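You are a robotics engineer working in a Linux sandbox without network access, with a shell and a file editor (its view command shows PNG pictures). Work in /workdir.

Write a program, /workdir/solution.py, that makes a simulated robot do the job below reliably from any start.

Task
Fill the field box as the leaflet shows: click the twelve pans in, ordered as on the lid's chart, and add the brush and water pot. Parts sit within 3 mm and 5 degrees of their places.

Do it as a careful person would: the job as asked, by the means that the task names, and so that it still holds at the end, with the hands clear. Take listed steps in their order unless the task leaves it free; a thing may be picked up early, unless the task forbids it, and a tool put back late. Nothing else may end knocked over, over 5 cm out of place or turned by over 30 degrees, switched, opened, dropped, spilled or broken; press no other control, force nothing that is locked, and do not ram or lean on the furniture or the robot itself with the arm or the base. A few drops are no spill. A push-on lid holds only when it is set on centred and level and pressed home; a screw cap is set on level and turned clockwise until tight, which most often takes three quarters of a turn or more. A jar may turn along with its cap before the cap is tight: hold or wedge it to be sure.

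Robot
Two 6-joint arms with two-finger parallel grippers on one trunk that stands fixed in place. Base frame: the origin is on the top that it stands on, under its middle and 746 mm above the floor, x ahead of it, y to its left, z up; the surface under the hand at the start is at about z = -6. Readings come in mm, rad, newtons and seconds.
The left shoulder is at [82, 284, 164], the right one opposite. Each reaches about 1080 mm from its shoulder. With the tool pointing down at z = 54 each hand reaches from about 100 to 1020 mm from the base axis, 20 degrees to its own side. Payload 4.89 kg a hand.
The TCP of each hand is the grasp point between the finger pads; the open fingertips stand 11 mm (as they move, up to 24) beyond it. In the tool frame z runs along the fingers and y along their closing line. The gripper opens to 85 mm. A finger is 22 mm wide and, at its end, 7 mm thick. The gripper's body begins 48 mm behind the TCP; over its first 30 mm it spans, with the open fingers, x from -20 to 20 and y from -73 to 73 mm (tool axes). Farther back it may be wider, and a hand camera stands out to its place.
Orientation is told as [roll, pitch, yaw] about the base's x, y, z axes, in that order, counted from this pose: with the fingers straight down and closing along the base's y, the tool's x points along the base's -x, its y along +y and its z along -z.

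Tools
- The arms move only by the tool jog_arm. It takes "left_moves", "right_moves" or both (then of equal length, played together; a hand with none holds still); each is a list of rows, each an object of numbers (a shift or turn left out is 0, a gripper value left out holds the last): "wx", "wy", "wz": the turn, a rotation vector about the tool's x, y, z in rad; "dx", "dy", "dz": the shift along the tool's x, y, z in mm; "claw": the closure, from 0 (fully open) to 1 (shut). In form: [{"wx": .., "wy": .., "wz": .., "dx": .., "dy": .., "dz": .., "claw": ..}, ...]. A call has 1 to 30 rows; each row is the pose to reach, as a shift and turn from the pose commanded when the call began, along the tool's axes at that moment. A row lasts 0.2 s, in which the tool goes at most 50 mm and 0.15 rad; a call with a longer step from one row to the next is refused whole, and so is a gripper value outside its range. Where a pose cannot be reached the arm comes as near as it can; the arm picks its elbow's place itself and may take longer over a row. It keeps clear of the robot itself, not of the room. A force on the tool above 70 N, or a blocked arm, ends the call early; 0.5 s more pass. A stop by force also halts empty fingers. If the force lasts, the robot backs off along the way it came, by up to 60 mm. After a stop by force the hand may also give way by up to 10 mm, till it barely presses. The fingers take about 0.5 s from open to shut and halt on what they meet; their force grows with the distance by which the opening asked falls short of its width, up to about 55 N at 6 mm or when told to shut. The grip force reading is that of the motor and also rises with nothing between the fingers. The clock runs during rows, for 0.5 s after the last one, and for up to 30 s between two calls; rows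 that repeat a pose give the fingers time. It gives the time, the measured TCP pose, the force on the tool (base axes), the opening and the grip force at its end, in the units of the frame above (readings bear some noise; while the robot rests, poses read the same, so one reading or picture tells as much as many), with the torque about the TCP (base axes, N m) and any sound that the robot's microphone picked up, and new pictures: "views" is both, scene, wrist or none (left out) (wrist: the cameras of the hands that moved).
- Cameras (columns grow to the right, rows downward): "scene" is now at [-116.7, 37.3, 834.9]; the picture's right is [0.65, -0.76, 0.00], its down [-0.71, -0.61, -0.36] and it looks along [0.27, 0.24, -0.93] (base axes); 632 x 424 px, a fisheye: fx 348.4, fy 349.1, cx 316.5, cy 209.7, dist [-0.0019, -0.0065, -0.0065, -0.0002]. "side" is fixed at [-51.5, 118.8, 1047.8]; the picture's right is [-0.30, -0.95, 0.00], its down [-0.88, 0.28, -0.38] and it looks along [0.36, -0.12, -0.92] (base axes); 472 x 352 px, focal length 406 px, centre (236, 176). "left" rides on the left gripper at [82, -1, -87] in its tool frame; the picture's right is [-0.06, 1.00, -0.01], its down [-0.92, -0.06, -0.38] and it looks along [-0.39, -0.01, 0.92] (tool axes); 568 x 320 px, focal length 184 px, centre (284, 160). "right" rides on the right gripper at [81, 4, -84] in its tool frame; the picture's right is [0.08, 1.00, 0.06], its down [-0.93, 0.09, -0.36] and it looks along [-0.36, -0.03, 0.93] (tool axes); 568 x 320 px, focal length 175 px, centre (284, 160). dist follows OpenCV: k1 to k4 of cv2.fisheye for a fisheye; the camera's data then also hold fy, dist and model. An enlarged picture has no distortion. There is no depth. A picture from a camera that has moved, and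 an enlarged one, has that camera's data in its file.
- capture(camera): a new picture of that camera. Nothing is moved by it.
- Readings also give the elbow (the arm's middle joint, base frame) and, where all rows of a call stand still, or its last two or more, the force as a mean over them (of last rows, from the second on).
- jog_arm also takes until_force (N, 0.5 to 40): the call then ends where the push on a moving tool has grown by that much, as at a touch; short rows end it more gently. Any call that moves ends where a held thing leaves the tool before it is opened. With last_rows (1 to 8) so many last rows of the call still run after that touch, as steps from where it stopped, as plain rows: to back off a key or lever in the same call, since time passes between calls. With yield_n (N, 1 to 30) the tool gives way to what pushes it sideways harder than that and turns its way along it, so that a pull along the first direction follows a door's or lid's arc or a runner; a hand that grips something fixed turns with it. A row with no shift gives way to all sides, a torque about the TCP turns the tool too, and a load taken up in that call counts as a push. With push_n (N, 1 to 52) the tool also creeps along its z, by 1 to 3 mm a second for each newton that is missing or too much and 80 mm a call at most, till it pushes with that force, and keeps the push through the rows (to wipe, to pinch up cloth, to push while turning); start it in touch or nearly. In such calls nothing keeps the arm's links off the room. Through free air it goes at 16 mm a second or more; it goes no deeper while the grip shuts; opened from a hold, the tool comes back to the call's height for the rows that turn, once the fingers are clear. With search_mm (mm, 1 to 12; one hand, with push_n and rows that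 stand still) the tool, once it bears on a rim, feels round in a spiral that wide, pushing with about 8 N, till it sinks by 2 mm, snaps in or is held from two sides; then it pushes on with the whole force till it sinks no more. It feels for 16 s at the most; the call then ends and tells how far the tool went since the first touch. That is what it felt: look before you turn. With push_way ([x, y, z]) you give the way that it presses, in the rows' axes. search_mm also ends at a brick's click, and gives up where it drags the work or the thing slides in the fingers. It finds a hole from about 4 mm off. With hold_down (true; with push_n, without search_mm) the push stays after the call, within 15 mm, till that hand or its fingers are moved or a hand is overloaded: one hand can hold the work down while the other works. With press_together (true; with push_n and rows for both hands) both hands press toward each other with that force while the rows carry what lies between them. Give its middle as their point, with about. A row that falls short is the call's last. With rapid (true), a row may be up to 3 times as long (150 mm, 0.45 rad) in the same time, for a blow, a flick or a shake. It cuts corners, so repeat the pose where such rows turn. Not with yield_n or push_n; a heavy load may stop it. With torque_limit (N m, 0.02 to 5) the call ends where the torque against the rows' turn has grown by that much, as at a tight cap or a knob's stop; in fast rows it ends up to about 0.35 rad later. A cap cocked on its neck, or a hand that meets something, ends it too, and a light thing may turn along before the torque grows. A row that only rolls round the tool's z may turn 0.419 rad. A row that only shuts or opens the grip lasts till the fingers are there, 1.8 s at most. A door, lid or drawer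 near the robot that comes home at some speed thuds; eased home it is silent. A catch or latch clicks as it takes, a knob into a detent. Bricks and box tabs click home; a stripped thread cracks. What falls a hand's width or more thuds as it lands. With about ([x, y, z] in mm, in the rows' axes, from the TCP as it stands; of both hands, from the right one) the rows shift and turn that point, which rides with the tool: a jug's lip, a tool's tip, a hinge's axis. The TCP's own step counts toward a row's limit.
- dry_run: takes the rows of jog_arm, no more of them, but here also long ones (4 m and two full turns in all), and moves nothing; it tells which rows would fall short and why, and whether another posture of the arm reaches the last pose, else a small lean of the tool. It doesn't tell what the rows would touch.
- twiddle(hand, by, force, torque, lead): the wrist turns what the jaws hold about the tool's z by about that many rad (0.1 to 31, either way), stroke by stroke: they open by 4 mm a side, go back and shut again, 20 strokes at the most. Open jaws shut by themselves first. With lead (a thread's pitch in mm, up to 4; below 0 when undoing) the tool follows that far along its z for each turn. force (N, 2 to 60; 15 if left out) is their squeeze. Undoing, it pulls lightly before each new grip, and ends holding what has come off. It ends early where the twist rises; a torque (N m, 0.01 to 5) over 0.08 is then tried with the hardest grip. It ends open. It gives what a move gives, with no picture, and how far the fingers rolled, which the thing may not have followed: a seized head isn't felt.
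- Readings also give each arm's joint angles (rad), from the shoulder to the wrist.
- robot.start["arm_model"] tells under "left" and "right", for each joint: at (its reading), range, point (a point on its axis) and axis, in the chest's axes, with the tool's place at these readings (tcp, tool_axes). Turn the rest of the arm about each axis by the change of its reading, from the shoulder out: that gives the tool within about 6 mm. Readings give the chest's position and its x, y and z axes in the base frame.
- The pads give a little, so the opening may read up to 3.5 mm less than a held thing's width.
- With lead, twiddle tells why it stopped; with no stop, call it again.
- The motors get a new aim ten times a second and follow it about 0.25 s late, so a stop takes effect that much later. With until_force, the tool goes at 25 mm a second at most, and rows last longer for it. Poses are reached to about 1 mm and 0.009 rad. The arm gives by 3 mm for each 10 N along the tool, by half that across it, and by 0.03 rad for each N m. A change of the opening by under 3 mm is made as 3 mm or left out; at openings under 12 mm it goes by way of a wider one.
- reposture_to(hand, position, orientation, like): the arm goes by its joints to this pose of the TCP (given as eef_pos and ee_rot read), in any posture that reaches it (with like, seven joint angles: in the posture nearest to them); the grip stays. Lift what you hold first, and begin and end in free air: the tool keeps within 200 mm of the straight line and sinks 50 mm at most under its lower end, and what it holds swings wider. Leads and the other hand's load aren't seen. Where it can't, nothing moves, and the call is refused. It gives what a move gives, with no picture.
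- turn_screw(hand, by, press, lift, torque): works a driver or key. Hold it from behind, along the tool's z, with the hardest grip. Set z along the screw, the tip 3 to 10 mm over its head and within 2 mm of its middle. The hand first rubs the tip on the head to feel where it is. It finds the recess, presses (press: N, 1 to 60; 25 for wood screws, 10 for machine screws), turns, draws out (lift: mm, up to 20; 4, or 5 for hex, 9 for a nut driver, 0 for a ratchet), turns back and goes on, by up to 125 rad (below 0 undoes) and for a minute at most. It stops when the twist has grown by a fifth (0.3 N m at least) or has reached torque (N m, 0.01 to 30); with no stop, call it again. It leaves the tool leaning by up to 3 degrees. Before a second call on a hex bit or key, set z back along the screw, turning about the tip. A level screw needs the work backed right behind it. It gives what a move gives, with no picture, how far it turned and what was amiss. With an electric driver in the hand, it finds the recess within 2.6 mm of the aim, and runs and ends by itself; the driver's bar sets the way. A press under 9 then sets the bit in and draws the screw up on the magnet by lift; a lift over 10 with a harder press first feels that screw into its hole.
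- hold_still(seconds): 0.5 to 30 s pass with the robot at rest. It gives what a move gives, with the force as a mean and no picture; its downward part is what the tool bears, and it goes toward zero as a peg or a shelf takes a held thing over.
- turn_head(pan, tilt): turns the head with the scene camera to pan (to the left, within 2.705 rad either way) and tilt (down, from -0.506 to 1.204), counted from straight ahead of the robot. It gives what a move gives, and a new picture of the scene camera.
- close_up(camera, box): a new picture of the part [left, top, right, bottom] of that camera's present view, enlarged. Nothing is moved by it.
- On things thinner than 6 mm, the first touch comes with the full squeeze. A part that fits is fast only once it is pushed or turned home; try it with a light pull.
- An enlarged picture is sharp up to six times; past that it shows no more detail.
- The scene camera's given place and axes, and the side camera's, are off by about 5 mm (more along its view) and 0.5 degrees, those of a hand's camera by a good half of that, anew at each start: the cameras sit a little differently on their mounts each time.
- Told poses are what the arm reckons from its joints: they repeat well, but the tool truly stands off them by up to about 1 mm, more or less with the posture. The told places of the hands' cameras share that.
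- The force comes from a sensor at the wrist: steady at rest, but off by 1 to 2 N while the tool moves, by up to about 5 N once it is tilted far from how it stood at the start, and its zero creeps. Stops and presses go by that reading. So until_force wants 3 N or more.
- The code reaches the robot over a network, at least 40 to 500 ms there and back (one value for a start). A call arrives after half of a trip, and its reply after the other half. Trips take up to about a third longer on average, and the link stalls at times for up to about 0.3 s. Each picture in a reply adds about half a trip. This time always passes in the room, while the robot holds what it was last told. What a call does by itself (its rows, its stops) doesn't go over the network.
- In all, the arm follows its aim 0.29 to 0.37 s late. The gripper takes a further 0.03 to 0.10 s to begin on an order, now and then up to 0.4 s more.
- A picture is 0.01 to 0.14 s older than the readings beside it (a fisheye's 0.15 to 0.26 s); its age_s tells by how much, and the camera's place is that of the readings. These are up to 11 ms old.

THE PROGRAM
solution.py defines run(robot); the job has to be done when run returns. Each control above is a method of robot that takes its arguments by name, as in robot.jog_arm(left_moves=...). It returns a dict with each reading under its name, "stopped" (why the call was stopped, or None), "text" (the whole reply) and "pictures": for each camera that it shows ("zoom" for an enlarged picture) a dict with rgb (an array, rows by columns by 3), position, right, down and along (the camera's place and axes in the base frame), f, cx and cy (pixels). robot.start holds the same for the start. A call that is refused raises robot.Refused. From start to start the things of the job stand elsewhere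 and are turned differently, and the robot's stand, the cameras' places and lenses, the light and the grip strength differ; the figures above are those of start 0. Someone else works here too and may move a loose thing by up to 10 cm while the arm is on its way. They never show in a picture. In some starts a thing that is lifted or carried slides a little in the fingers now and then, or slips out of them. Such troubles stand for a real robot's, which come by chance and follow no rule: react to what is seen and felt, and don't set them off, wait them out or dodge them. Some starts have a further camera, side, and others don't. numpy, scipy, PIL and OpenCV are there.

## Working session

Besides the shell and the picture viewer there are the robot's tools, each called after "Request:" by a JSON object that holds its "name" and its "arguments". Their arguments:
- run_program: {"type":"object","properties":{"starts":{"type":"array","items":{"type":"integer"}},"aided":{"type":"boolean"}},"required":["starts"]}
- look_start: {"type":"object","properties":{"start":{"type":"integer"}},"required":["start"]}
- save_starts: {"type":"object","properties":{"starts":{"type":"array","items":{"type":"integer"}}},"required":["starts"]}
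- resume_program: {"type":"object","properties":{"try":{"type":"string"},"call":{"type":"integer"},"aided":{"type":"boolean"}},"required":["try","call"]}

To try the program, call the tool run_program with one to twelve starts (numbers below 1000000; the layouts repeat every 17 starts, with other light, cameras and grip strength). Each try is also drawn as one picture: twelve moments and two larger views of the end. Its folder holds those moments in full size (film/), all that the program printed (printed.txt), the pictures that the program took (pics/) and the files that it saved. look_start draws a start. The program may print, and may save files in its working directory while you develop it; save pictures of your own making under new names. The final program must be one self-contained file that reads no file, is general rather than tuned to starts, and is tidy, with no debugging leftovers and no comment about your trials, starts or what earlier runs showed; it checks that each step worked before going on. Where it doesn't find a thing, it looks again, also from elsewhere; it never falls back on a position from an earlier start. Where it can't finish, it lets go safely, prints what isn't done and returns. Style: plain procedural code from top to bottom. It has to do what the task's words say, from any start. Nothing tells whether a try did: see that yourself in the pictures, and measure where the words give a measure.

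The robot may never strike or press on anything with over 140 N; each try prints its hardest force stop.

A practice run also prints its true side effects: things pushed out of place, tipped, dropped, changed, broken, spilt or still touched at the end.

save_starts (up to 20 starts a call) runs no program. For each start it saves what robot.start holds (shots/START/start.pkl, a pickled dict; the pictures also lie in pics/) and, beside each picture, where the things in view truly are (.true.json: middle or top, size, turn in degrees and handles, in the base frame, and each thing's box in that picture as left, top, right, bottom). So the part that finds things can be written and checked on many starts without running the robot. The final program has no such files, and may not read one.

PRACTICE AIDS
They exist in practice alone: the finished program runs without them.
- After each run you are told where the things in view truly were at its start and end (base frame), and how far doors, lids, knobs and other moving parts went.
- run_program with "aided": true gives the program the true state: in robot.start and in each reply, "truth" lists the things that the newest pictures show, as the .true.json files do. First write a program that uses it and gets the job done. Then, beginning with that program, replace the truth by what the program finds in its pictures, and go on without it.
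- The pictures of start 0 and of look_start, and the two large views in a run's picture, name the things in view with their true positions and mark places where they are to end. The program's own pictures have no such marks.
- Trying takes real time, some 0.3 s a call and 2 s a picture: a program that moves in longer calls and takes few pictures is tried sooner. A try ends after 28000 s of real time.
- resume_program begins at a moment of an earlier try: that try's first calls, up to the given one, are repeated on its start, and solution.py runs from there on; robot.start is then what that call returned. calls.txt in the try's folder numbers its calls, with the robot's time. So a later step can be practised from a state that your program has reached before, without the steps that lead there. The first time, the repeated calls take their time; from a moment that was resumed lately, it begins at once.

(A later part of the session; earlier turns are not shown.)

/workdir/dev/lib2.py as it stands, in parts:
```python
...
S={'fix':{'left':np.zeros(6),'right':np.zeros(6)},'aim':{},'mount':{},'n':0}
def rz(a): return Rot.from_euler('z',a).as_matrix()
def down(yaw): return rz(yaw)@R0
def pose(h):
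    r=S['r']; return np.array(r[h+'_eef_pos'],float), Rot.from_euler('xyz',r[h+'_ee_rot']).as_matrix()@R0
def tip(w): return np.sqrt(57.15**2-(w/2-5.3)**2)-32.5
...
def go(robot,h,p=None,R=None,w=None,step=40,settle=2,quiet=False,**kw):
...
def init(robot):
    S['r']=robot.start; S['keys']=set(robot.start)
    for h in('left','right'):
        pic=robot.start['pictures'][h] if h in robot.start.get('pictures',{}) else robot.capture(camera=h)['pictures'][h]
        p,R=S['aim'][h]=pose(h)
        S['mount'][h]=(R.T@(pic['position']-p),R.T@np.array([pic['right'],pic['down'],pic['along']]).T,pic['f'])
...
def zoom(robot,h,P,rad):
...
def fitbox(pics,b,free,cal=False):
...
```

```bash
cd /workdir; wc -l solution.py dev/lib2.py; tail -n +$(( $(wc -l < dev/lib2.py) + 1 )) solution.py; cat dev/mont.py dev/last.sh dev/summ.py dev/summ2.py dev/ortho.py
```

```text
  172 solution.py
  129 dev/lib2.py
  301 total
def run(robot):
    init(robot); h='left'
    T={t['name'].split()[0]:t for t in robot.start['truth']}
    go(robot,'right',[420,-430,280],quiet=True)
    go(robot,h,[330,250,200],w=0,quiet=True)
    b=np.array([295,89,-2,np.radians(-100),0.94]); pics=[]
    for dy,z in((0,70),(90,220),(180,70)):
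        R=down(b[3]+np.radians(dy)); p=b[:3]-R[:,0]*50; p[2]=z
        go(robot,h,p,R,settle=3,quiet=True); pics.append(zoom(robot,h,b[:3],100))
    b,d=fitbox(pics,b,[0,1,2,3,4],True)
    W=lambda P: b[:3]+b[4]*rz(b[3])@np.array(P,float)
    go(robot,h,W([-12,0,0])+[0,0,45],quiet=True); go(robot,h,W([-12,0,0])+[0,0,16],step=1,settle=0,until_force=4)
    dz=pose(h)[0][2]-tip(0)-b[2]; print('dz',dz)
    b[2]+=dz; d[:3]+=pics[0]['A'].T@[0,0,dz]; S['fix'][h]=d; print(d)
    go(robot,h,W([-12,0,0])+[0,0,80],quiet=True)
    for name,col,row,off in(('vermilion',2,1,(0,0)),('magenta',3,1,(1.5,0)),('leaf',1,-1,(0,2)),('buff',2,-1,(0,0)),('sepia',3,-1,(3,0))):
        print('=====',name)
        if name not in T: continue
        t=T[name]; P=np.array(t['centre'])+[0,0,5]; yaw=np.radians((t['yaw']+150)%180-150)
        go(robot,h,None,down(-0.3),quiet=True)
        go(robot,h,[P[0],P[1],70],down(yaw),w=42,settle=3,quiet=True)
        c=zoom(robot,h,P,30); P,yaw,good=fitpan2(c,P,yaw,b[4])
        if good<.8: continue
        go(robot,h,P+[0,0,40],down(yaw),quiet=True); go(robot,h,P+[0,0,tip(28)-6],step=3,until_force=5)
        go(robot,h,w=0); q,Rq=pose(h); g=Rq.T@(P-q); print('grasp',g); go(robot,h,[P[0],P[1],70],quiet=True)
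        R=down(b[3]); p=b[:3]-R[:,0]*35; p[2]=80
        go(robot,h,p,R,settle=3,quiet=True)
        if S['r']['left_width']<20: print('LOST'); zoom(robot,h,pose(h)[0]-[0,0,80],300); continue
        c=zoom(robot,h,b[:3],100); b,_=fitbox([c],b,[0,1,2,3])
        q,Rq=pose(h); G=q+Rq@g
        c=zoom(robot,h,G,25); G,gy,good=fitpan2(c,G,b[3],b[4],(5,5,3,1e-3,.2,.2)); q,Rq=c['tool']; g2=Rq.T@(G-q); gyaw=gy-np.arctan2(-Rq[1,0],-Rq[0,0]); print('in hand',g2,gyaw)
        g[1]=0
        if good>.8 and np.linalg.norm(g2-g)>2: g=g2
        R=down(b[3]); seat=W([(col-2.5)*24+off[0],row*30.3+off[1],12]); p=seat-R@g
        go(robot,h,p+[0,0,20],R,quiet=True); go(robot,h,p+[0,0,6],R,step=3); zoom(robot,h,seat,35)
        r=go(robot,h,p+[0,0,-4],step=1,settle=0,until_force=4)
        for k in range(7):
            if 'heard' in r: break
            r=go(robot,h,S['aim'][h][0]-[0,0,2],step=1)
        go(robot,h,np.r_[p[:2],pose(h)[0][2]],step=2)
        go(robot,h,w=34); go(robot,h,p+[0,0,40],settle=3,quiet=True)
        c=zoom(robot,h,seat,35); Q,qy,good=fitpan2(c,seat,b[3],b[4]); print('seated',rz(b[3]).T@(Q-b[:3])/b[4],qy-b[3])
        go(robot,h,p+[0,0,60],quiet=True)
import sys,cv2,numpy as np
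# usage: mont.py out cols scale files...
out,cols,sc=sys.argv[1],int(sys.argv[2]),float(sys.argv[3])
ims=[]
for f in sys.argv[4:]:
    i=cv2.imread(f); i=cv2.resize(i,None,fx=sc,fy=sc,interpolation=cv2.INTER_CUBIC if sc>=1 else cv2.INTER_AREA)
    cv2.putText(i,f.split('/')[-1][:-4],(3,12),0,0.4,(0,255,255),1); ims.append(i)
H=max(i.shape[0] for i in ims);W=max(i.shape[1] for i in ims)
rows=-(-len(ims)//cols)
M=np.zeros((rows*H,cols*W,3),np.uint8)
for k,i in enumerate(ims): M[k//cols*H:k//cols*H+i.shape[0],k%cols*W:k%cols*W+i.shape[1]]=i
cv2.imwrite(out,M)
ls -d /workdir/runs/*|tail -1
import pickle,json,glob,numpy as np
for s in range(17):
    d=pickle.load(open(f'shots/{s}/start.pkl','rb'))
    th={}
    for f in glob.glob(f'shots/{s}/pics/*.true.json'):
        for t in json.load(open(f))['things']: th[t['name']]=t
    print('==',s,list(d['pictures']),d['left_eef_pos'],d['right_eef_pos'],d['head pan, tilt'],d['pictures']['scene']['position'],[ (p['f'],p['rgb'].shape[:2]) for p in d['pictures'].values()], d['chest position'])
    for n,t in sorted(th.items(),key=lambda a:'pan' in a[0]):
        print('   ',n,t['centre'],t['size'],t['yaw'],t['tilt'],t['foot_top_z'],{k:v for k,v in t.items() if k not in('name','centre','size','yaw','tilt','foot_top_z','box')})
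import pickle,json,glob,numpy as np,sys
for s in sys.argv[1:]:
    d=pickle.load(open(f'shots/{s}/start.pkl','rb'))
    th={}
    for f in glob.glob(f'shots/{s}/pics/*.true.json'):
        for t in json.load(open(f))['things']: th[t['name']]=t
    print('==',s,int(s)%17,list(d['pictures']),d['left_eef_pos'],d['right_eef_pos'],th['field box']['size'])
    print('   ',' '.join(f"{n.split()[0][:4] if 'pan' in n else n.split()[-1]}{[int(v) for v in t['centre']]}/{int(t['yaw'])}/{t['tilt']}".replace(' ','') for n,t in sorted(th.items(),key=lambda a:('pan' in a[0],a[0])) if 'yaw' in t))
import pickle,numpy as np,cv2,sys
sys.path.insert(0,'dev')
from lib import proj
def ortho(pic,C,yaw,z,xr,yr,res):
    xs=np.arange(xr[0],xr[1],res); ys=np.arange(yr[1],yr[0],-res)
    X,Y=np.meshgrid(xs,ys); c,s=np.cos(yaw),np.sin(yaw)
    P=np.stack([C[0]+c*X-s*Y,C[1]+s*X+c*Y,np.full_like(X,z)],-1)
    u=(proj(pic,P)-0.5).astype(np.float32)
    return cv2.remap(pic['rgb'][...,::-1],u[...,0],u[...,1],cv2.INTER_CUBIC)
if __name__=='__main__':
    out=[]
    for k in (0,1,6,10):
        pic=pickle.load(open(f'runs/004_start0/z{k:02d}.pkl','rb'))
        o=ortho(pic,[295,89],np.radians(-100),-2.,(-100,140),(-70,190),0.3)
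        for x in range(-100,140,20):
            cv2.line(o,(int((x+100)/.3),0),(int((x+100)/.3),12),(0,255,255)); cv2.putText(o,str(x),(int((x+100)/.3),24),0,0.4,(0,255,255))
        for y in range(-60,190,20):
            cv2.line(o,(0,int((190-y)/.3)),(12,int((190-y)/.3)),(0,255,255)); cv2.putText(o,str(y),(14,int((190-y)/.3)),0,0.4,(0,255,255))
        out.append(o)
    cv2.imwrite('dev/a.png',np.vstack([np.hstack(out[:2]),np.hstack(out[2:])]))
```

View /workdir/start0/pics/000_scene.png

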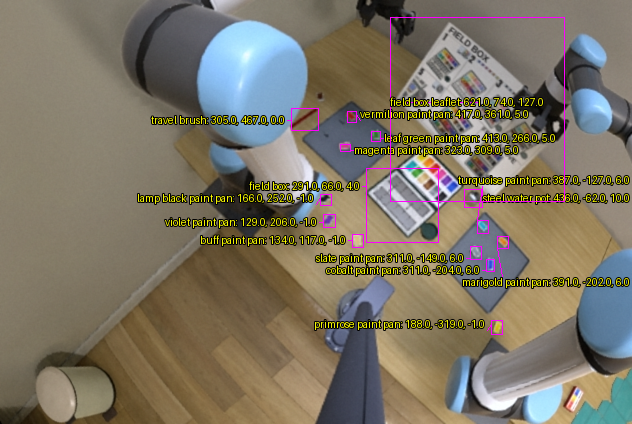

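View /workdir/runs/002_start0/pics/007_zoom.png

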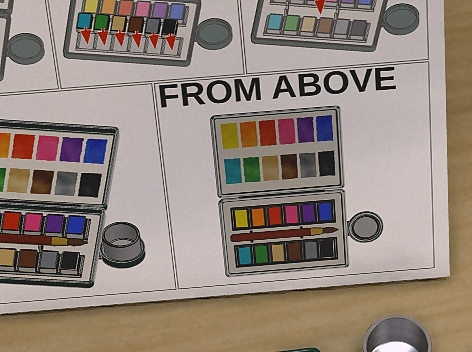

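```bash
cd /workdir; ls runs/002_start0/pics runs/004_start0 runs/007_start0; cat shots/0/pics/*scene.true.json | head -c 3000; cat dev/lib.py | head -40
```

```text
runs/002_start0/pics:
000_left.json
000_left.png
000_right.json
000_right.png
000_scene.json
000_scene.png
000_side.json
000_side.png
002_zoom.json
002_zoom.png
003_zoom.json
003_zoom.png
004_zoom.json
004_zoom.png
005_zoom.json
005_zoom.png
007_zoom.json
007_zoom.png
008_zoom.json
008_zoom.png
009_left.json
009_left.png
010_zoom.json
010_zoom.png
012_left.json
012_left.png
013_zoom.json
013_zoom.png
014_zoom.json
014_zoom.png
015_zoom.json
015_zoom.png

runs/004_start0:
calls.txt
film
film.png
pics
printed.txt
solution.py
z00.pkl
z01.pkl
z02.pkl
z03.pkl
z04.pkl
z05.pkl
z06.pkl
z07.pkl
z08.pkl
z09.pkl
z10.pkl
z11.pkl
z12.pkl
z13.pkl
z14.pkl
z15.pkl

runs/007_start0:
calls.txt
film
film.png
pics
printed.txt
solution.py
z00.pkl
z01.pkl
z02.pkl
z03.pkl
z04.pkl
z05.pkl
z06.pkl
z07.pkl
z08.pkl
z09.pkl
z10.pkl
z11.pkl
z12.pkl
z13.pkl
z14.pkl
z15.pkl
z16.pkl
z17.pkl
z18.pkl
z19.pkl
z20.pkl
z21.pkl
z22.pkl
z23.pkl
z24.pkl
z25.pkl
z26.pkl
z27.pkl
{"time_s": 0.0, "things": [{"name": "field box", "centre": [291.0, 66.0, 4.0], "size": [213.0, 118.0, 19.0], "yaw": -100.0, "tilt": 0, "foot_top_z": [-6.0, 13.0], "box": [366, 168, 438, 242]}, {"name": "travel brush", "centre": [305.0, 467.0, 0.0], "size": [143.0, 11.0, 11.0], "yaw": 172.0, "tilt": 0, "foot_top_z": [-6.0, 5.0], "box": [291, 108, 318, 130]}, {"name": "steel water pot", "centre": [436.0, -62.0, 10.0], "size": [39.0, 39.0, 32.0], "yaw": -48.0, "tilt": 0, "foot_top_z": [-6.0, 26.0], "box": [464, 189, 482, 207]}, {"name": "primrose paint pan", "centre": [188.0, -319.0, -1.0], "size": [18.0, 28.0, 10.0], "yaw": -76.0, "tilt": 0, "foot_top_z": [-6.0, 4.0], "box":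 [491, 320, 502, 334]}, {"name": "marigold paint pan", "centre": [391.0, -202.0, 6.0], "size": [18.0, 28.0, 10.0], "yaw": 177.0, "tilt": 0, "foot_top_z": [1.0, 10.0], "box": [497, 236, 508, 248]}, {"name": "vermilion paint pan", "centre": [417.0, 361.0, 5.0], "size": [18.0, 28.0, 10.0], "yaw": 164.0, "tilt": 0, "foot_top_z": [0.0, 10.0], "box": [347, 111, 356, 122]}, {"name": "magenta paint pan", "centre": [323.0, 309.0, 5.0], "size": [18.0, 28.0, 10.0], "yaw": 50.0, "tilt": 0, "foot_top_z": [0.0, 10.0], "box": [340, 144, 350, 151]}, {"name": "violet paint pan", "centre": [129.0, 206.0, -1.0], "size": [18.0, 28.0, 10.0], "yaw": -83.0, "tilt": 0, "foot_top_z": [-6.0, 4.0], "box": [323, 214, 335, 227]}, {"name": "cobalt paint pan", "centre": [311.0, -204.0, 6.0], "size": [18.0, 28.0, 10.0], "yaw": 119.0, "tilt": 0, "foot_top_z": [1.0, 10.0], "box": [486, 259, 494, 271]}, {"name": "turquoise paint pan", "centre": [387.0, -127.0, 6.0], "size": [18.0, 28.0, 10.0], "yaw": 169.0, "tilt": 0, "foot_top_z": [1.0, 10.0], "box": [477, 220, 488, 233]}, {"name": "leaf green paint pan", "centre": [413.0, 266.0, 5.0], "size": [18.0, 28.0, 10.0], "yaw": -41.0, "tilt": 0, "foot_top_z": [0.0, 10.0], "box": [371, 131, 380, 141]}, {"name": "buff paint pan", "centre": [134.0, 117.0, -1.0], "size": [18.0, 28.0, 10.0], "yaw": -39.0, "tilt": 0, "foot_top_z": [-6.0, 4.0], "box": [352, 234, 363, 247]}, {"name": "sepia paint pan", "centre": [418.0, 480.0, -1.0], "size": [18.0, 28.0, 10.0], "yaw": 144.0, "tilt": 0, "foot_top_z": [-6.0, 4.0]}, {"name": "slate paint pan", "centre": [311.0, -149.0, 6.0], "size": [18.0, 28.0, 10.0], "yaw": -16.0, "tilt": 0, "foot_top_z": [1.0, 10.0], "box": [470, 246, 481, 259]}, {"name": "lamp black paint pan", "centre": [166.0, 252.0, -1.0], "size": [18.0, 28.0, 10.0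], "yaw": 76.0, "tilt": 0, "foot_top_z": [-6.0, 4.0], "box": [320, 194, 331, 205]}, {"name": "field box leaflet", "centre": [621.0, 74.0, 127.0], "size": [420.0, 193.0, 265.0], "yaw": -102.0, "tilt": 0, "foot_top_z": [-6.0, 260.0], "box": [390, 17, 564, 201]}]}import numpy as np, cv2, pickle
from scipy.spatial.transform import Rotation as Rot
R0=np.diag([-1.,1,-1])
S={}
def down(yaw): return Rot.from_euler('z',yaw).as_matrix()@R0
def pose(h):
    r=S['r']; return np.array(r[h+'_eef_pos'],float), Rot.from_euler('xyz',r[h+'_ee_rot']).as_matrix()@R0
def go(robot,h,p=None,R=None,claw=None,step=40,**kw):
    p0,Ra=pose(h)
    p=p0 if p is None else np.array(p,float); R=Ra if R is None else R
    d=Ra.T@(p-p0); w=Rot.from_matrix(Ra.T@R).as_rotvec()
    n=max(1,int(np.ceil(max(np.linalg.norm(d)/step,np.linalg.norm(w)/0.14))))
    rows=[]
    for i in range(1,n+1):
        t=i/n
        row=dict(dx=d[0]*t,dy=d[1]*t,dz=d[2]*t,wx=w[0]*t,wy=w[1]*t,wz=w[2]*t)
        row={k:float(v) for k,v in row.items()}
        if claw is not None: row['claw']=claw
        rows.append(row)
    S['r']=robot.jog_arm(**{h+'_moves':rows},**kw)
    r=S['r']
    print(h,'to',np.round(p,1),'at',r[h+'_eef_pos'],r[h+'_ee_rot'],'F',r[h+'_wrist_force'],'w',r[h+'_width'],r[h+'_grasp_force'],'t',r['time'],r['stopped'])
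    return r
def proj(pic,P):
    d=np.array(P,float)-pic['position']
    return np.stack([pic['cx']+pic['f']*(d@pic['right'])/(d@pic['along']),pic['cy']+pic['f']*(d@pic['down'])/(d@pic['along'])],-1)
def init(robot):
    S['r']=robot.start; S['n']=0
    for h in('left','right'):
        pic=robot.start['pictures'][h] if h in robot.start.get('pictures',{}) else robot.capture(camera=h)['pictures'][h]
        p,R=pose(h)
        S[h]=dict(t=R.T@(pic['position']-p),A=R.T@np.array([pic['right'],pic['down'],pic['along']]).T,f=pic['f'])
def cam(h):
    p,R=pose(h); A=R@S[h]['A']
    return dict(position=p+R@S[h]['t'],right=A[:,0],down=A[:,1],along=A[:,2],f=S[h]['f'],cx=284,cy=160)
def zoom(robot,h,P,rad,tag=''):
    c=cam(h); u=proj(c,P); r=c['f']*rad/((np.array(P)-c['position'])@c['along'])
    box=[max(0,u[0]-r),max(0,u[1]-r),min(568,u[0]+r),min(320,u[1]+r)]
    rr=robot.close_up(camera=h,box=[int(b) for b in box])
    pic=rr['pictures']['zoom']; pic['tool']=pose(h); pic['hand']=h
```

```bash
cd /workdir; cat > dev/t.py <<'E'
import pickle,glob,numpy as np
for f in sorted(glob.glob('runs/004_start0/z*.pkl')):
    p=pickle.load(open(f,'rb')); print(f,np.round(p['position']),np.round(p['along'],2),round(p['f']))
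E
python dev/t.py; python dev/mont.py dev/a.png 3 1 $(ls runs/004_start0/pics/*zoom.png | head -12)
```

```text
runs/004_start0/z00.pkl [263.  93. 207.] [ 0.38 -0.08 -0.92] 200
runs/004_start0/z01.pkl [263.  93. 207.] [ 0.38 -0.08 -0.92] 504
runs/004_start0/z02.pkl [263.  93. 207.] [ 0.38 -0.08 -0.92] 1017
runs/004_start0/z03.pkl [262.  93. 138.] [ 0.38 -0.08 -0.92] 184
runs/004_start0/z04.pkl [262.  93. 138.] [ 0.38 -0.08 -0.92] 343
runs/004_start0/z05.pkl [262.  93. 138.] [ 0.38 -0.08 -0.92] 694
runs/004_start0/z06.pkl [299. 122. 167.] [-0.07 -0.38 -0.92] 184
runs/004_start0/z07.pkl [299. 122. 167.] [-0.07 -0.38 -0.92] 410
runs/004_start0/z08.pkl [299. 122. 167.] [-0.07 -0.38 -0.92] 766
runs/004_start0/z09.pkl [327.  96. 167.] [-0.38 -0.05 -0.92] 184
runs/004_start0/z10.pkl [327.  96. 167.] [-0.38 -0.05 -0.92] 410
runs/004_start0/z11.pkl [327.  96. 167.] [-0.38 -0.05 -0.92] 819
runs/004_start0/z12.pkl [339.  59. 167.] [-0.32  0.21 -0.92] 184
runs/004_start0/z13.pkl [339.  59. 167.] [-0.32  0.21 -0.92] 431
runs/004_start0/z14.pkl [339.  59. 167.] [-0.32  0.21 -0.92] 894
runs/004_start0/z15.pkl [231. 116. 288.] [-0.38 -0.06 -0.92] 383
```

View /workdir/dev/a.png

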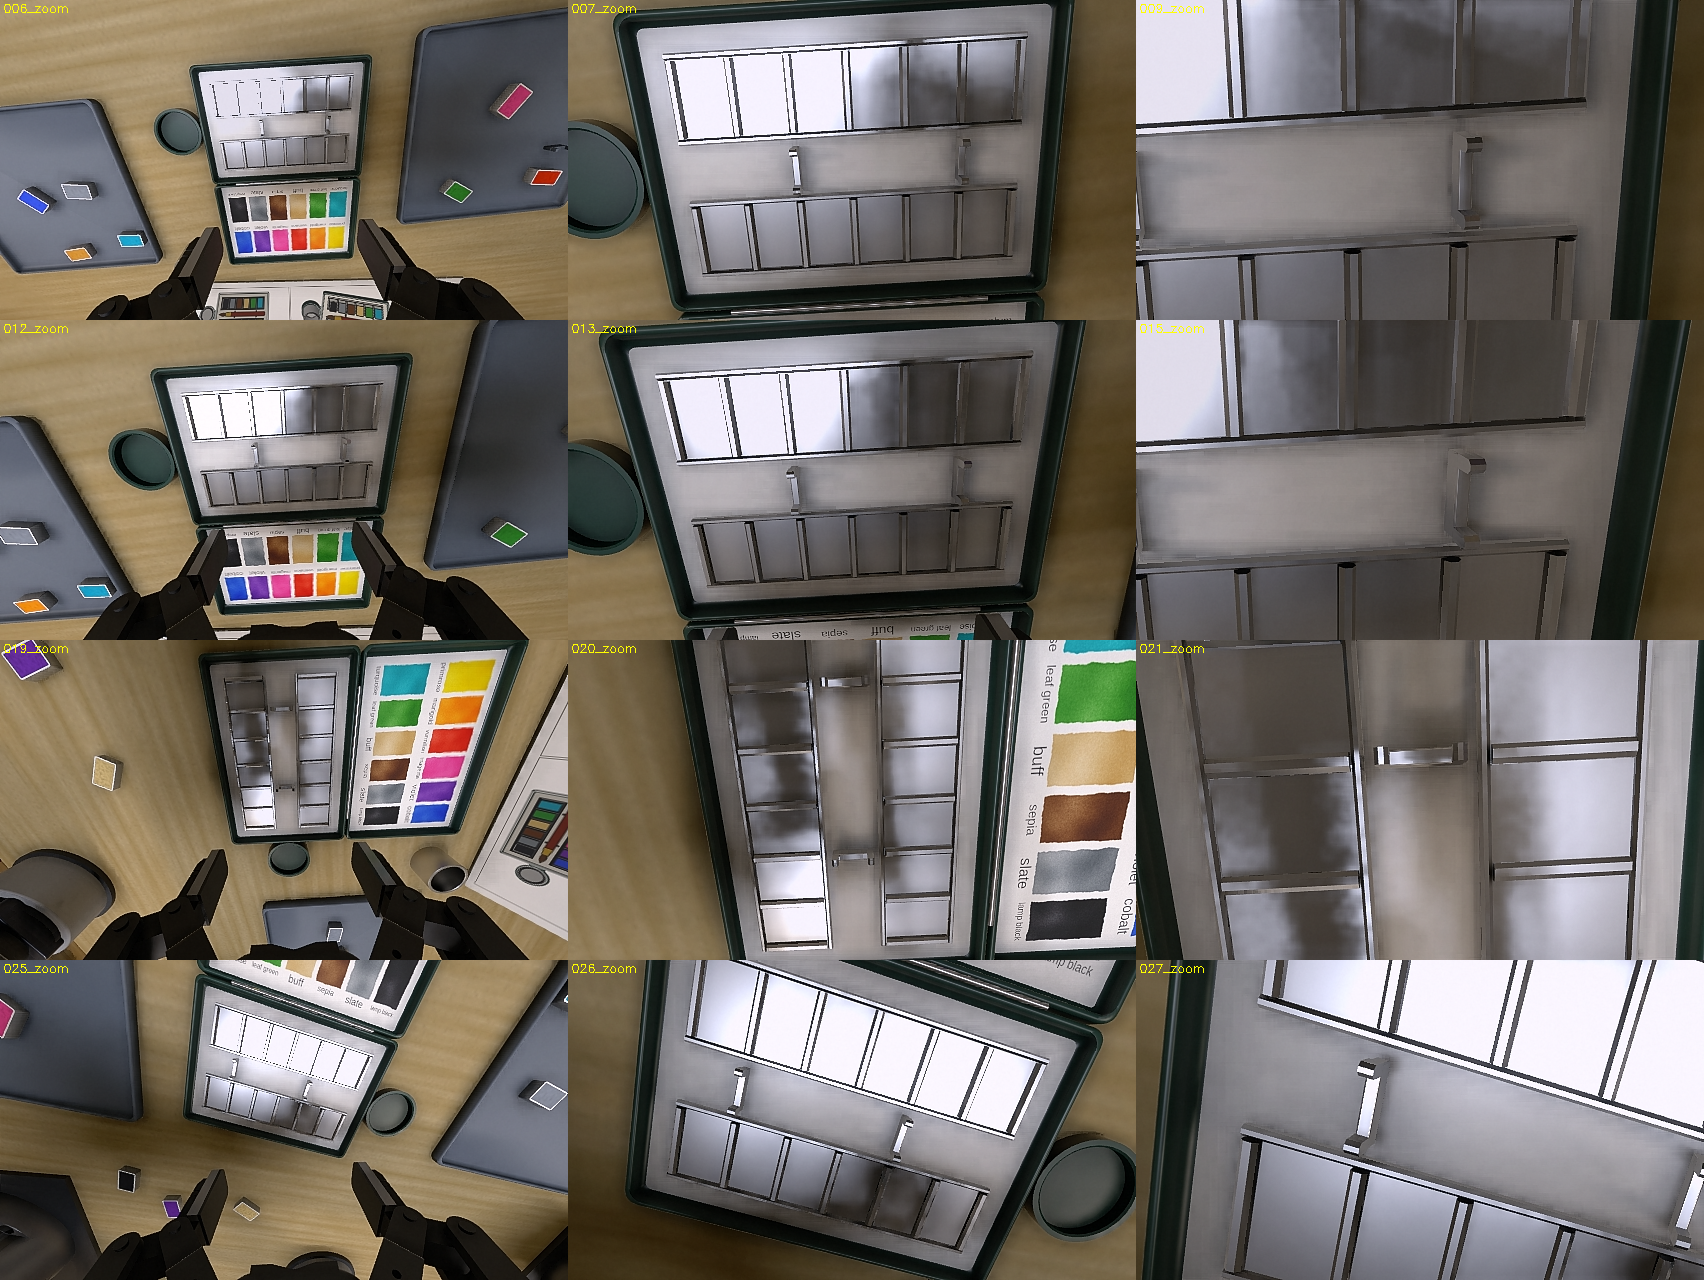

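```bash
cd /workdir; cat > dev/e1.py <<'E'
def run(robot):
    init(robot); h='left'
    T={t['name'].split()[-1]:t for t in robot.start['truth']}
    go(robot,'right',[420,-430,280],quiet=True)
    go(robot,h,[330,250,200],w=0,quiet=True)
    b=np.array([295,89,-2,np.radians(-100),0.94]); pics=[]
    for dy,z in((180,70),(90,220),(0,70)):
        R=down(b[3]+np.radians(dy)); p=b[:3]-R[:,0]*50; p[2]=z
        go(robot,h,p,R,settle=3,quiet=True); pics.append(zoom(robot,h,b[:3],100))
    b,d=fitbox(pics,b,[0,1,2,3,4],True)
    W=lambda P: b[:3]+b[4]*rz(b[3])@np.array(P,float)
    def touch(X,Y):
        go(robot,h,W([X,Y,0])+[0,0,50],quiet=True); S['r']=r=None or S['r']
        go(robot,h,W([X,Y,0])+[0,0,16],step=1.2,settle=0,until_force=3.5,quiet=True)
        z=pose(h)[0][2]-tip(0)-b[2]; print('TOUCH',X,Y,round(z/b[4],2))
        go(robot,h,W([X,Y,0])+[0,0,50],quiet=True); return z
    dz=touch(-12,0)
    b[2]+=dz; d[:3]+=pics[0]['A'].T@[0,0,dz]; S['fix'][h]=d; print(d,b)
    for X,Y in((-48,0),(24,0),(0,30),(116,0)): touch(X,Y)
    pickle.dump(b,open('b.pkl','wb'))
    for dy,P,z in((0,(-10,0),45),(0,(40,0),45),(0,(100,0),45),(90,(24,10),45),(90,(24,82),45),(90,(116,40),60),(90,(116,82),60)):
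        R=down(b[3]+np.radians(dy))
        go(robot,h,W([*P,0])+[0,0,z],R,w=85,settle=3,quiet=True); zoom(robot,h,W([116 if P[0]>110 else 24,0,5]),45 if P[0]>110 else 25)
    go(robot,h,[330,100,200],down(0),quiet=True)
    P=np.array(T['brush']['centre']); yaw=np.radians(T['brush']['yaw']-180)
    go(robot,h,[P[0]+20,P[1],120],down(yaw),w=40,settle=3,quiet=True); zoom(robot,h,P,90)
    go(robot,h,[P[0],P[1]-40,90],down(yaw-1.57),w=40,settle=3,quiet=True); zoom(robot,h,P,90)
    go(robot,h,[300,450,250],down(0),quiet=True)
    r=robot.turn_head(pan=0,tilt=1.05); q=r['pictures']['scene']; print({k:v for k,v in q.items() if k!='rgb'})
    for box in([200,60,380,180],[260,110,365,180],[220,110,325,180],[100,150,260,257]):
        q=robot.close_up(camera='scene',box=box)['pictures']['zoom']; print({k:v for k,v in q.items() if k!='rgb'})
E
cat dev/lib2.py dev/e1.py > solution.py
```

```text
(no output)
```

Request:
{"name": "run_program", "arguments": {"starts": [0], "aided": true}}

```text
start 0: the program ran to its end; ended at 119 s after 48 calls; force stops 0; side effects: none; picture: runs/008_start0/film.png
truly, at the start (base frame, mm): field box middle [291.0, 66.0, 4.0], turned -100.0 degrees; travel brush middle [305.0, 467.0, 0.0], turned 172.0 degrees; steel water pot middle [436.0, -62.0, 10.0], turned -48.0 degrees; primrose paint pan middle [188.0, -319.0, -1.0], turned -76.0 degrees; marigold paint pan middle [391.0, -202.0, 6.0], turned 177.0 degrees; vermilion paint pan middle [417.0, 361.0, 5.0], turned 164.0 degrees; magenta paint pan middle [323.0, 309.0, 5.0], turned 50.0 degrees; violet paint pan middle [129.0, 206.0, -1.0], turned -83.0 degrees; cobalt paint pan middle [311.0, -204.0, 6.0], turned 119.0 degrees; turquoise paint pan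 middle [387.0, -127.0, 6.0], turned 169.0 degrees; leaf green paint pan middle [413.0, 266.0, 5.0], turned -41.0 degrees; buff paint pan middle [134.0, 117.0, -1.0], turned -39.0 degrees; sepia paint pan middle [418.0, 480.0, -1.0], turned 144.0 degrees; slate paint pan middle [311.0, -149.0, 6.0], turned -16.0 degrees; lamp black paint pan middle [166.0, 252.0, -1.0], turned 76.0 degrees; field box leaflet middle [621.0, 74.0, 127.0], turned -102.0 degrees
truly, at the end (base frame, mm): field box middle [236.0, 112.0, 4.0], turned -113.0 degrees; travel brush middle [305.0, 467.0, 0.0], turned 172.0 degrees; steel water pot middle [436.0, -62.0, 10.0], turned -48.0 degrees; primrose paint pan middle [188.0, -319.0, -1.0], turned -76.0 degrees; marigold paint pan middle [391.0, -202.0, 6.0], turned 177.0 degrees; vermilion paint pan middle [417.0, 361.0, 5.0], turned 164.0 degrees; magenta paint pan middle [323.0, 310.0, 5.0], turned 50.0 degrees; violet paint pan middle [129.0, 206.0, -1.0], turned -83.0 degrees; cobalt paint pan middle [311.0, -204.0, 6.0], turned 119.0 degrees; turquoise paint pan middle [387.0, -127.0, 6.0], turned 169.0 degrees; leaf green paint pan middle [413.0, 267.0, 5.0], turned -41.0 degrees; buff paint pan middle [134.0, 117.0, -1.0], turned -39.0 degrees; sepia paint pan middle [418.0, 480.0, -1.0], turned 144.0 degrees; slate paint pan middle [311.0, -149.0, 6.0], turned -16.0 degrees; lamp black paint pan middle [166.0, 252.0, -1.0], turned 76.0 degrees; pan tray middle [355.0, 312.0, 3.0], turned -97.0 degrees
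truly, parts that move: field box lid turns from 0 (shut) to 180 (open) degrees: 180 at the start, 180 to 180 on the way, 180 at the end
box [293.6918  89.3624  18.8955  -1.7499   0.8224   1.7151   1.9266   0.4555  -0.0007   0.0003  -0.    ] 33 0.075
TOUCH -12 0 -9.85
[ 1.58637074 -1.18024201  7.93423995 -0.00070552  0.00030537 -0.00000542] [293.6917542   89.36236869  10.79628747  -1.74992096   0.82238751]
[300.7 128.2  26.8] {'until_force': 3.5} [301.0, 127.9, 31.5] F [-0.3, 0.3, 1.9] w 0.0 44.1 t 40.0 stopped in row 28 (left hand): touch; the  {}
TOUCH -48 0 -4.5
[290.2  69.9  26.8] {'until_force': 3.5} [290.0, 69.6, 31.6] F [0.6, -0.2, 1.7] w 0.0 44.6 t 50.5 stopped in row 28 (left hand): touch; the  {}
TOUCH 24 0 -4.38
TOUCH 0 30 -9.61
TOUCH 116 0 -9.85
{'position': array([-91.9,   0. , 844.3]), 'right': array([ 0.0003, -1.    ,  0.    ]), 'down': array([-0.8681, -0.0003, -0.4964]), 'along': array([ 0.4964,  0.0001, -0.8681]), 'f': 348.4, 'cx': 316.5, 'cy': 209.7, 'fy': 349.1, 'dist': array([-0.0019, -0.0065, -0.0065, -0.0002]), 'model': 'fisheye', 'age_s': 0.169}
{'position': array([-91.9,   0. , 844.3]), 'right': array([ 0.0001, -1.    ,  0.    ]), 'down': array([-0.8681, -0.0001, -0.4965]), 'along': array([ 0.4965,  0.0001, -0.8681]), 'f': 1110.3, 'cx': 413.1, 'cy': 628.3, 'age_s': 0.195}
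{'position': array([-91.9,   0. , 844.3]), 'right': array([ 0.0001, -1.    ,  0.    ]), 'down': array([-0.8681, -0.0001, -0.4965]), 'along': array([ 0.4965,  0.0001, -0.8681]), 'f': 2020.8, 'cx': 340.2, 'cy': 701.3, 'age_s': 0.191}
{'position': array([-91.9,   0. , 844.3]), 'right': array([ 0.0001, -1.    ,  0.    ]), 'down': array([-0.8681, -0.0001, -0.4965]), 'along': array([ 0.4965,  0.0001, -0.8681]), 'f': 1989.5, 'cx': 582.1, 'cy': 701.2, 'age_s': 0.183}
{'position': array([-91.9,   0. , 844.3]), 'right': array([ 0.0001, -1.    ,  0.    ]), 'down': array([-0.8681, -0.0001, -0.4965]), 'along': array([ 0.4965,  0.0001, -0.8681]), 'f': 1121.8, 'cx': 815.2, 'cy': 339.7, 'age_s': 0.196}
```

View /workdir/runs/008_start0/film.png

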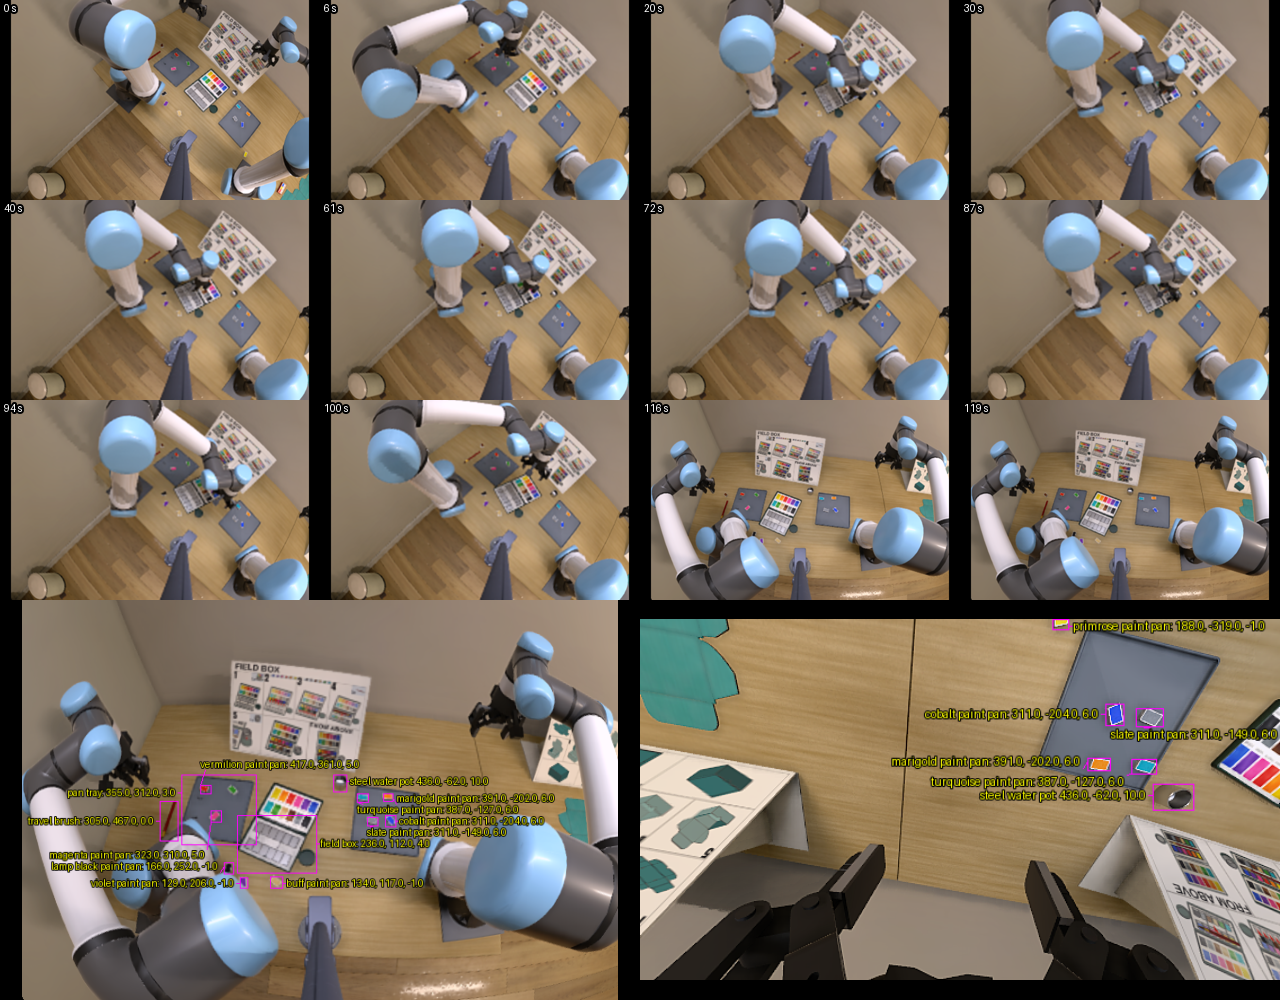

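```bash
cd /workdir; head -c 2500 runs/008_start0/calls.txt; python dev/mont.py dev/a.png 3 0.8 $(ls runs/008_start0/pics/*zoom.png | head -12)
```

```text
1 3.4 s jog_arm
2 6.2 s jog_arm
3 10.0 s jog_arm
4 10.4 s close_up
5 14.9 s jog_arm
6 15.4 s close_up
7 19.9 s jog_arm
8 20.4 s close_up
9 22.8 s jog_arm
10 29.9 s jog_arm
11 31.7 s jog_arm
12 33.5 s jog_arm
13 40.0 s jog_arm
14 41.9 s jog_arm
15 43.9 s jog_arm
16 50.5 s jog_arm
17 52.4 s jog_arm
18 54.2 s jog_arm
19 61.2 s jog_arm
20 63.1 s jog_arm
21 65.2 s jog_arm
22 72.2 s jog_arm
23 74.1 s jog_arm
24 76.4 s jog_arm
25 76.9 s close_up
26 79.4 s jog_arm
27 79.9 s close_up
28 82.4 s jog_arm
29 82.9 s close_up
30 87.3 s jog_arm
31 87.9 s close_up
32 90.3 s jog_arm
33 90.8 s close_up
34 93.5 s jog_arm
35 94.0 s close_up
36 96.3 s jog_arm
37 96.9 s close_up
38 99.7 s jog_arm
39 103.5 s jog_arm
40 104.1 s close_up
41 108.5 s jog_arm
42 109.1 s close_up
43 113.5 s jog_arm
44 115.5 s turn_head
45 116.3 s close_up
46 117.0 s close_up
47 117.8 s close_up
48 118.6 s close_up
```

View /workdir/dev/a.png

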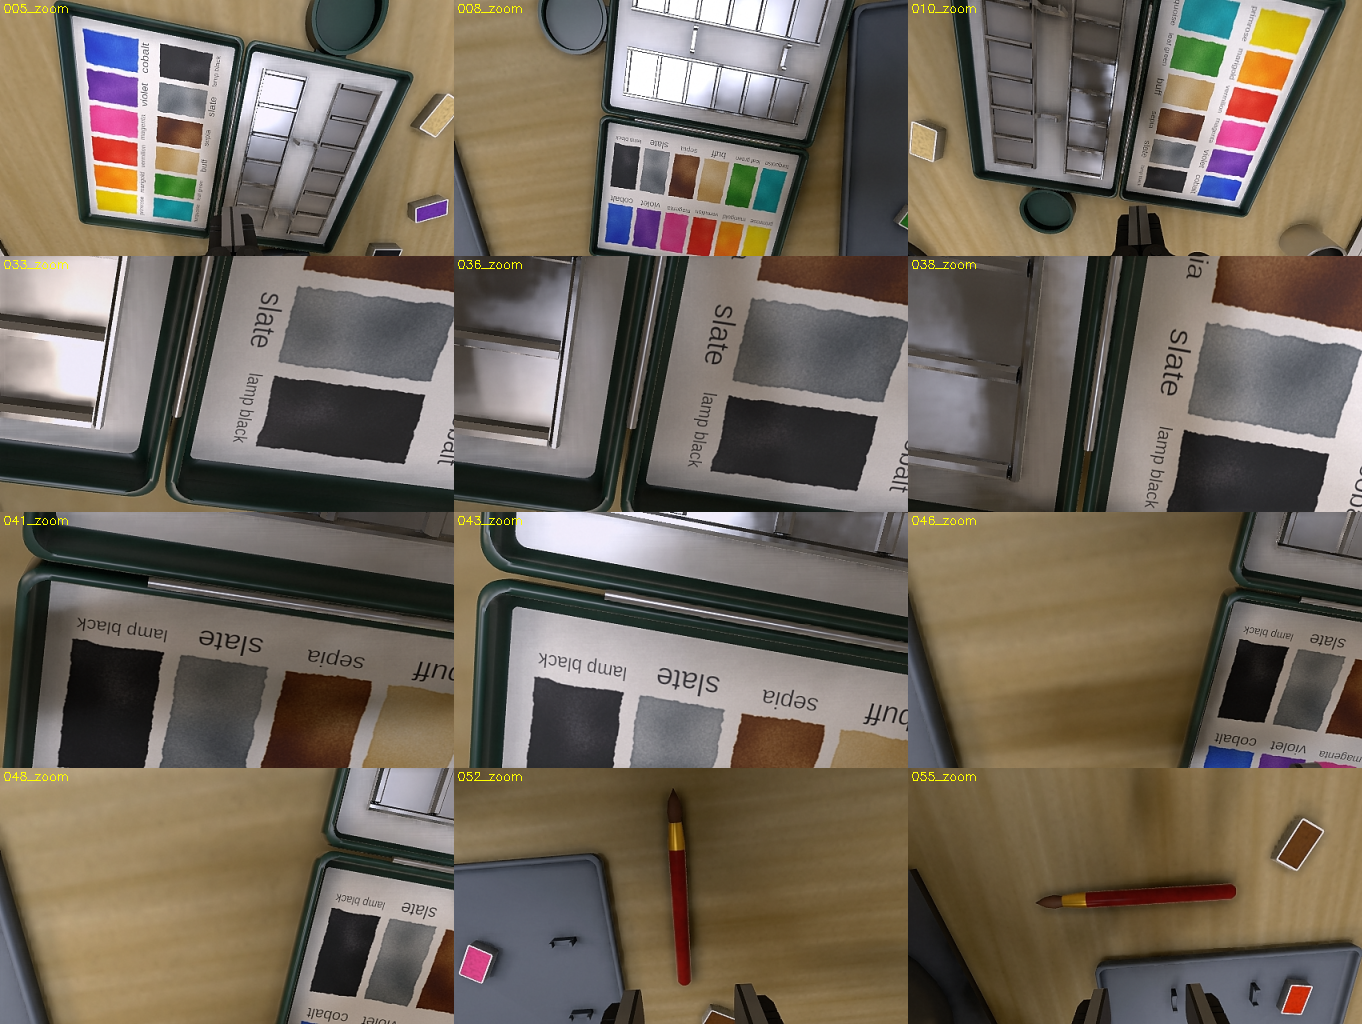

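```bash
cd /workdir; python dev/mont.py dev/a.png 2 1.2 $(ls runs/008_start0/pics/*zoom.png | tail -4); python dev/mont.py dev/b.png 4 0.62 $(for i in 1 2 3 4 5 6 7 8 9 10 11 12 13 14 15 16; do echo shots/$i/pics/*scene.png; done); python - <<'E'
import pickle
for s in list(range(0,26,3))+[1000,20001]:
    d=pickle.load(open(f'/workdir/shots/{s}/start.pkl','rb')); print(s,d['left_eef_pos'],d['left_ee_rot'],d['right_eef_pos'],d['right_ee_rot'],d['head pan, tilt'])
E
```

```text
0 [495.1, 355.6, 292.9] [0.0, 0.0, 0.0] [557.6, -61.8, 240.0] [0.002, 0.0, -0.002] [0.71, 1.201]
3 [464.4, 458.8, 320.4] [0.0, 0.0, 0.0] [473.6, 21.1, 312.7] [0.0, 0.0, 0.0] [0.691, 1.201]
6 [521.7, 208.1, 267.2] [0.0, 0.0, 0.0] [523.4, -201.9, 252.3] [0.0, 0.0, 0.0] [-0.323, 1.201]
9 [527.3, 191.6, 254.6] [0.0, 0.0, 0.0] [622.6, -382.0, 234.9] [0.0, 0.0, 0.0] [-0.096, 0.986]
12 [521.2, 207.1, 233.1] [0.0, 0.0, 0.0] [530.1, -305.2, 238.8] [0.0, 0.0, 0.0] [-0.412, 0.941]
15 [502.5, 326.8, 289.7] [0.0, 0.0, 0.0] [536.1, -164.0, 247.6] [0.0, 0.0, 0.0] [-0.042, 1.025]
18 [472.0, -51.2, 285.1] [0.0, 0.0, 0.0] [427.8, -496.3, 264.9] [0.0, 0.0, 0.0] [0.047, 1.182]
21 [475.2, -9.0, 257.8] [-0.002, -0.002, 0.002] [461.2, -518.5, 283.7] [0.0, 0.0, 0.0] [-0.424, 1.201]
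24 [614.6, 355.8, 261.6] [0.0, 0.0, 0.0] [555.4, -78.8, 276.4] [0.002, 0.0, 0.0] [-0.463, 1.012]
1000 [386.0, -42.2, 301.6] [0.0, 0.0, 0.002] [423.1, -448.4, 336.9] [0.0, 0.0, 0.002] [-0.056, 1.018]
20001 [541.0, 148.4, 295.9] [0.0, 0.002, -0.002] [642.5, -446.3, 315.7] [0.0, 0.0, 0.0] [0.504, 1.201]
```

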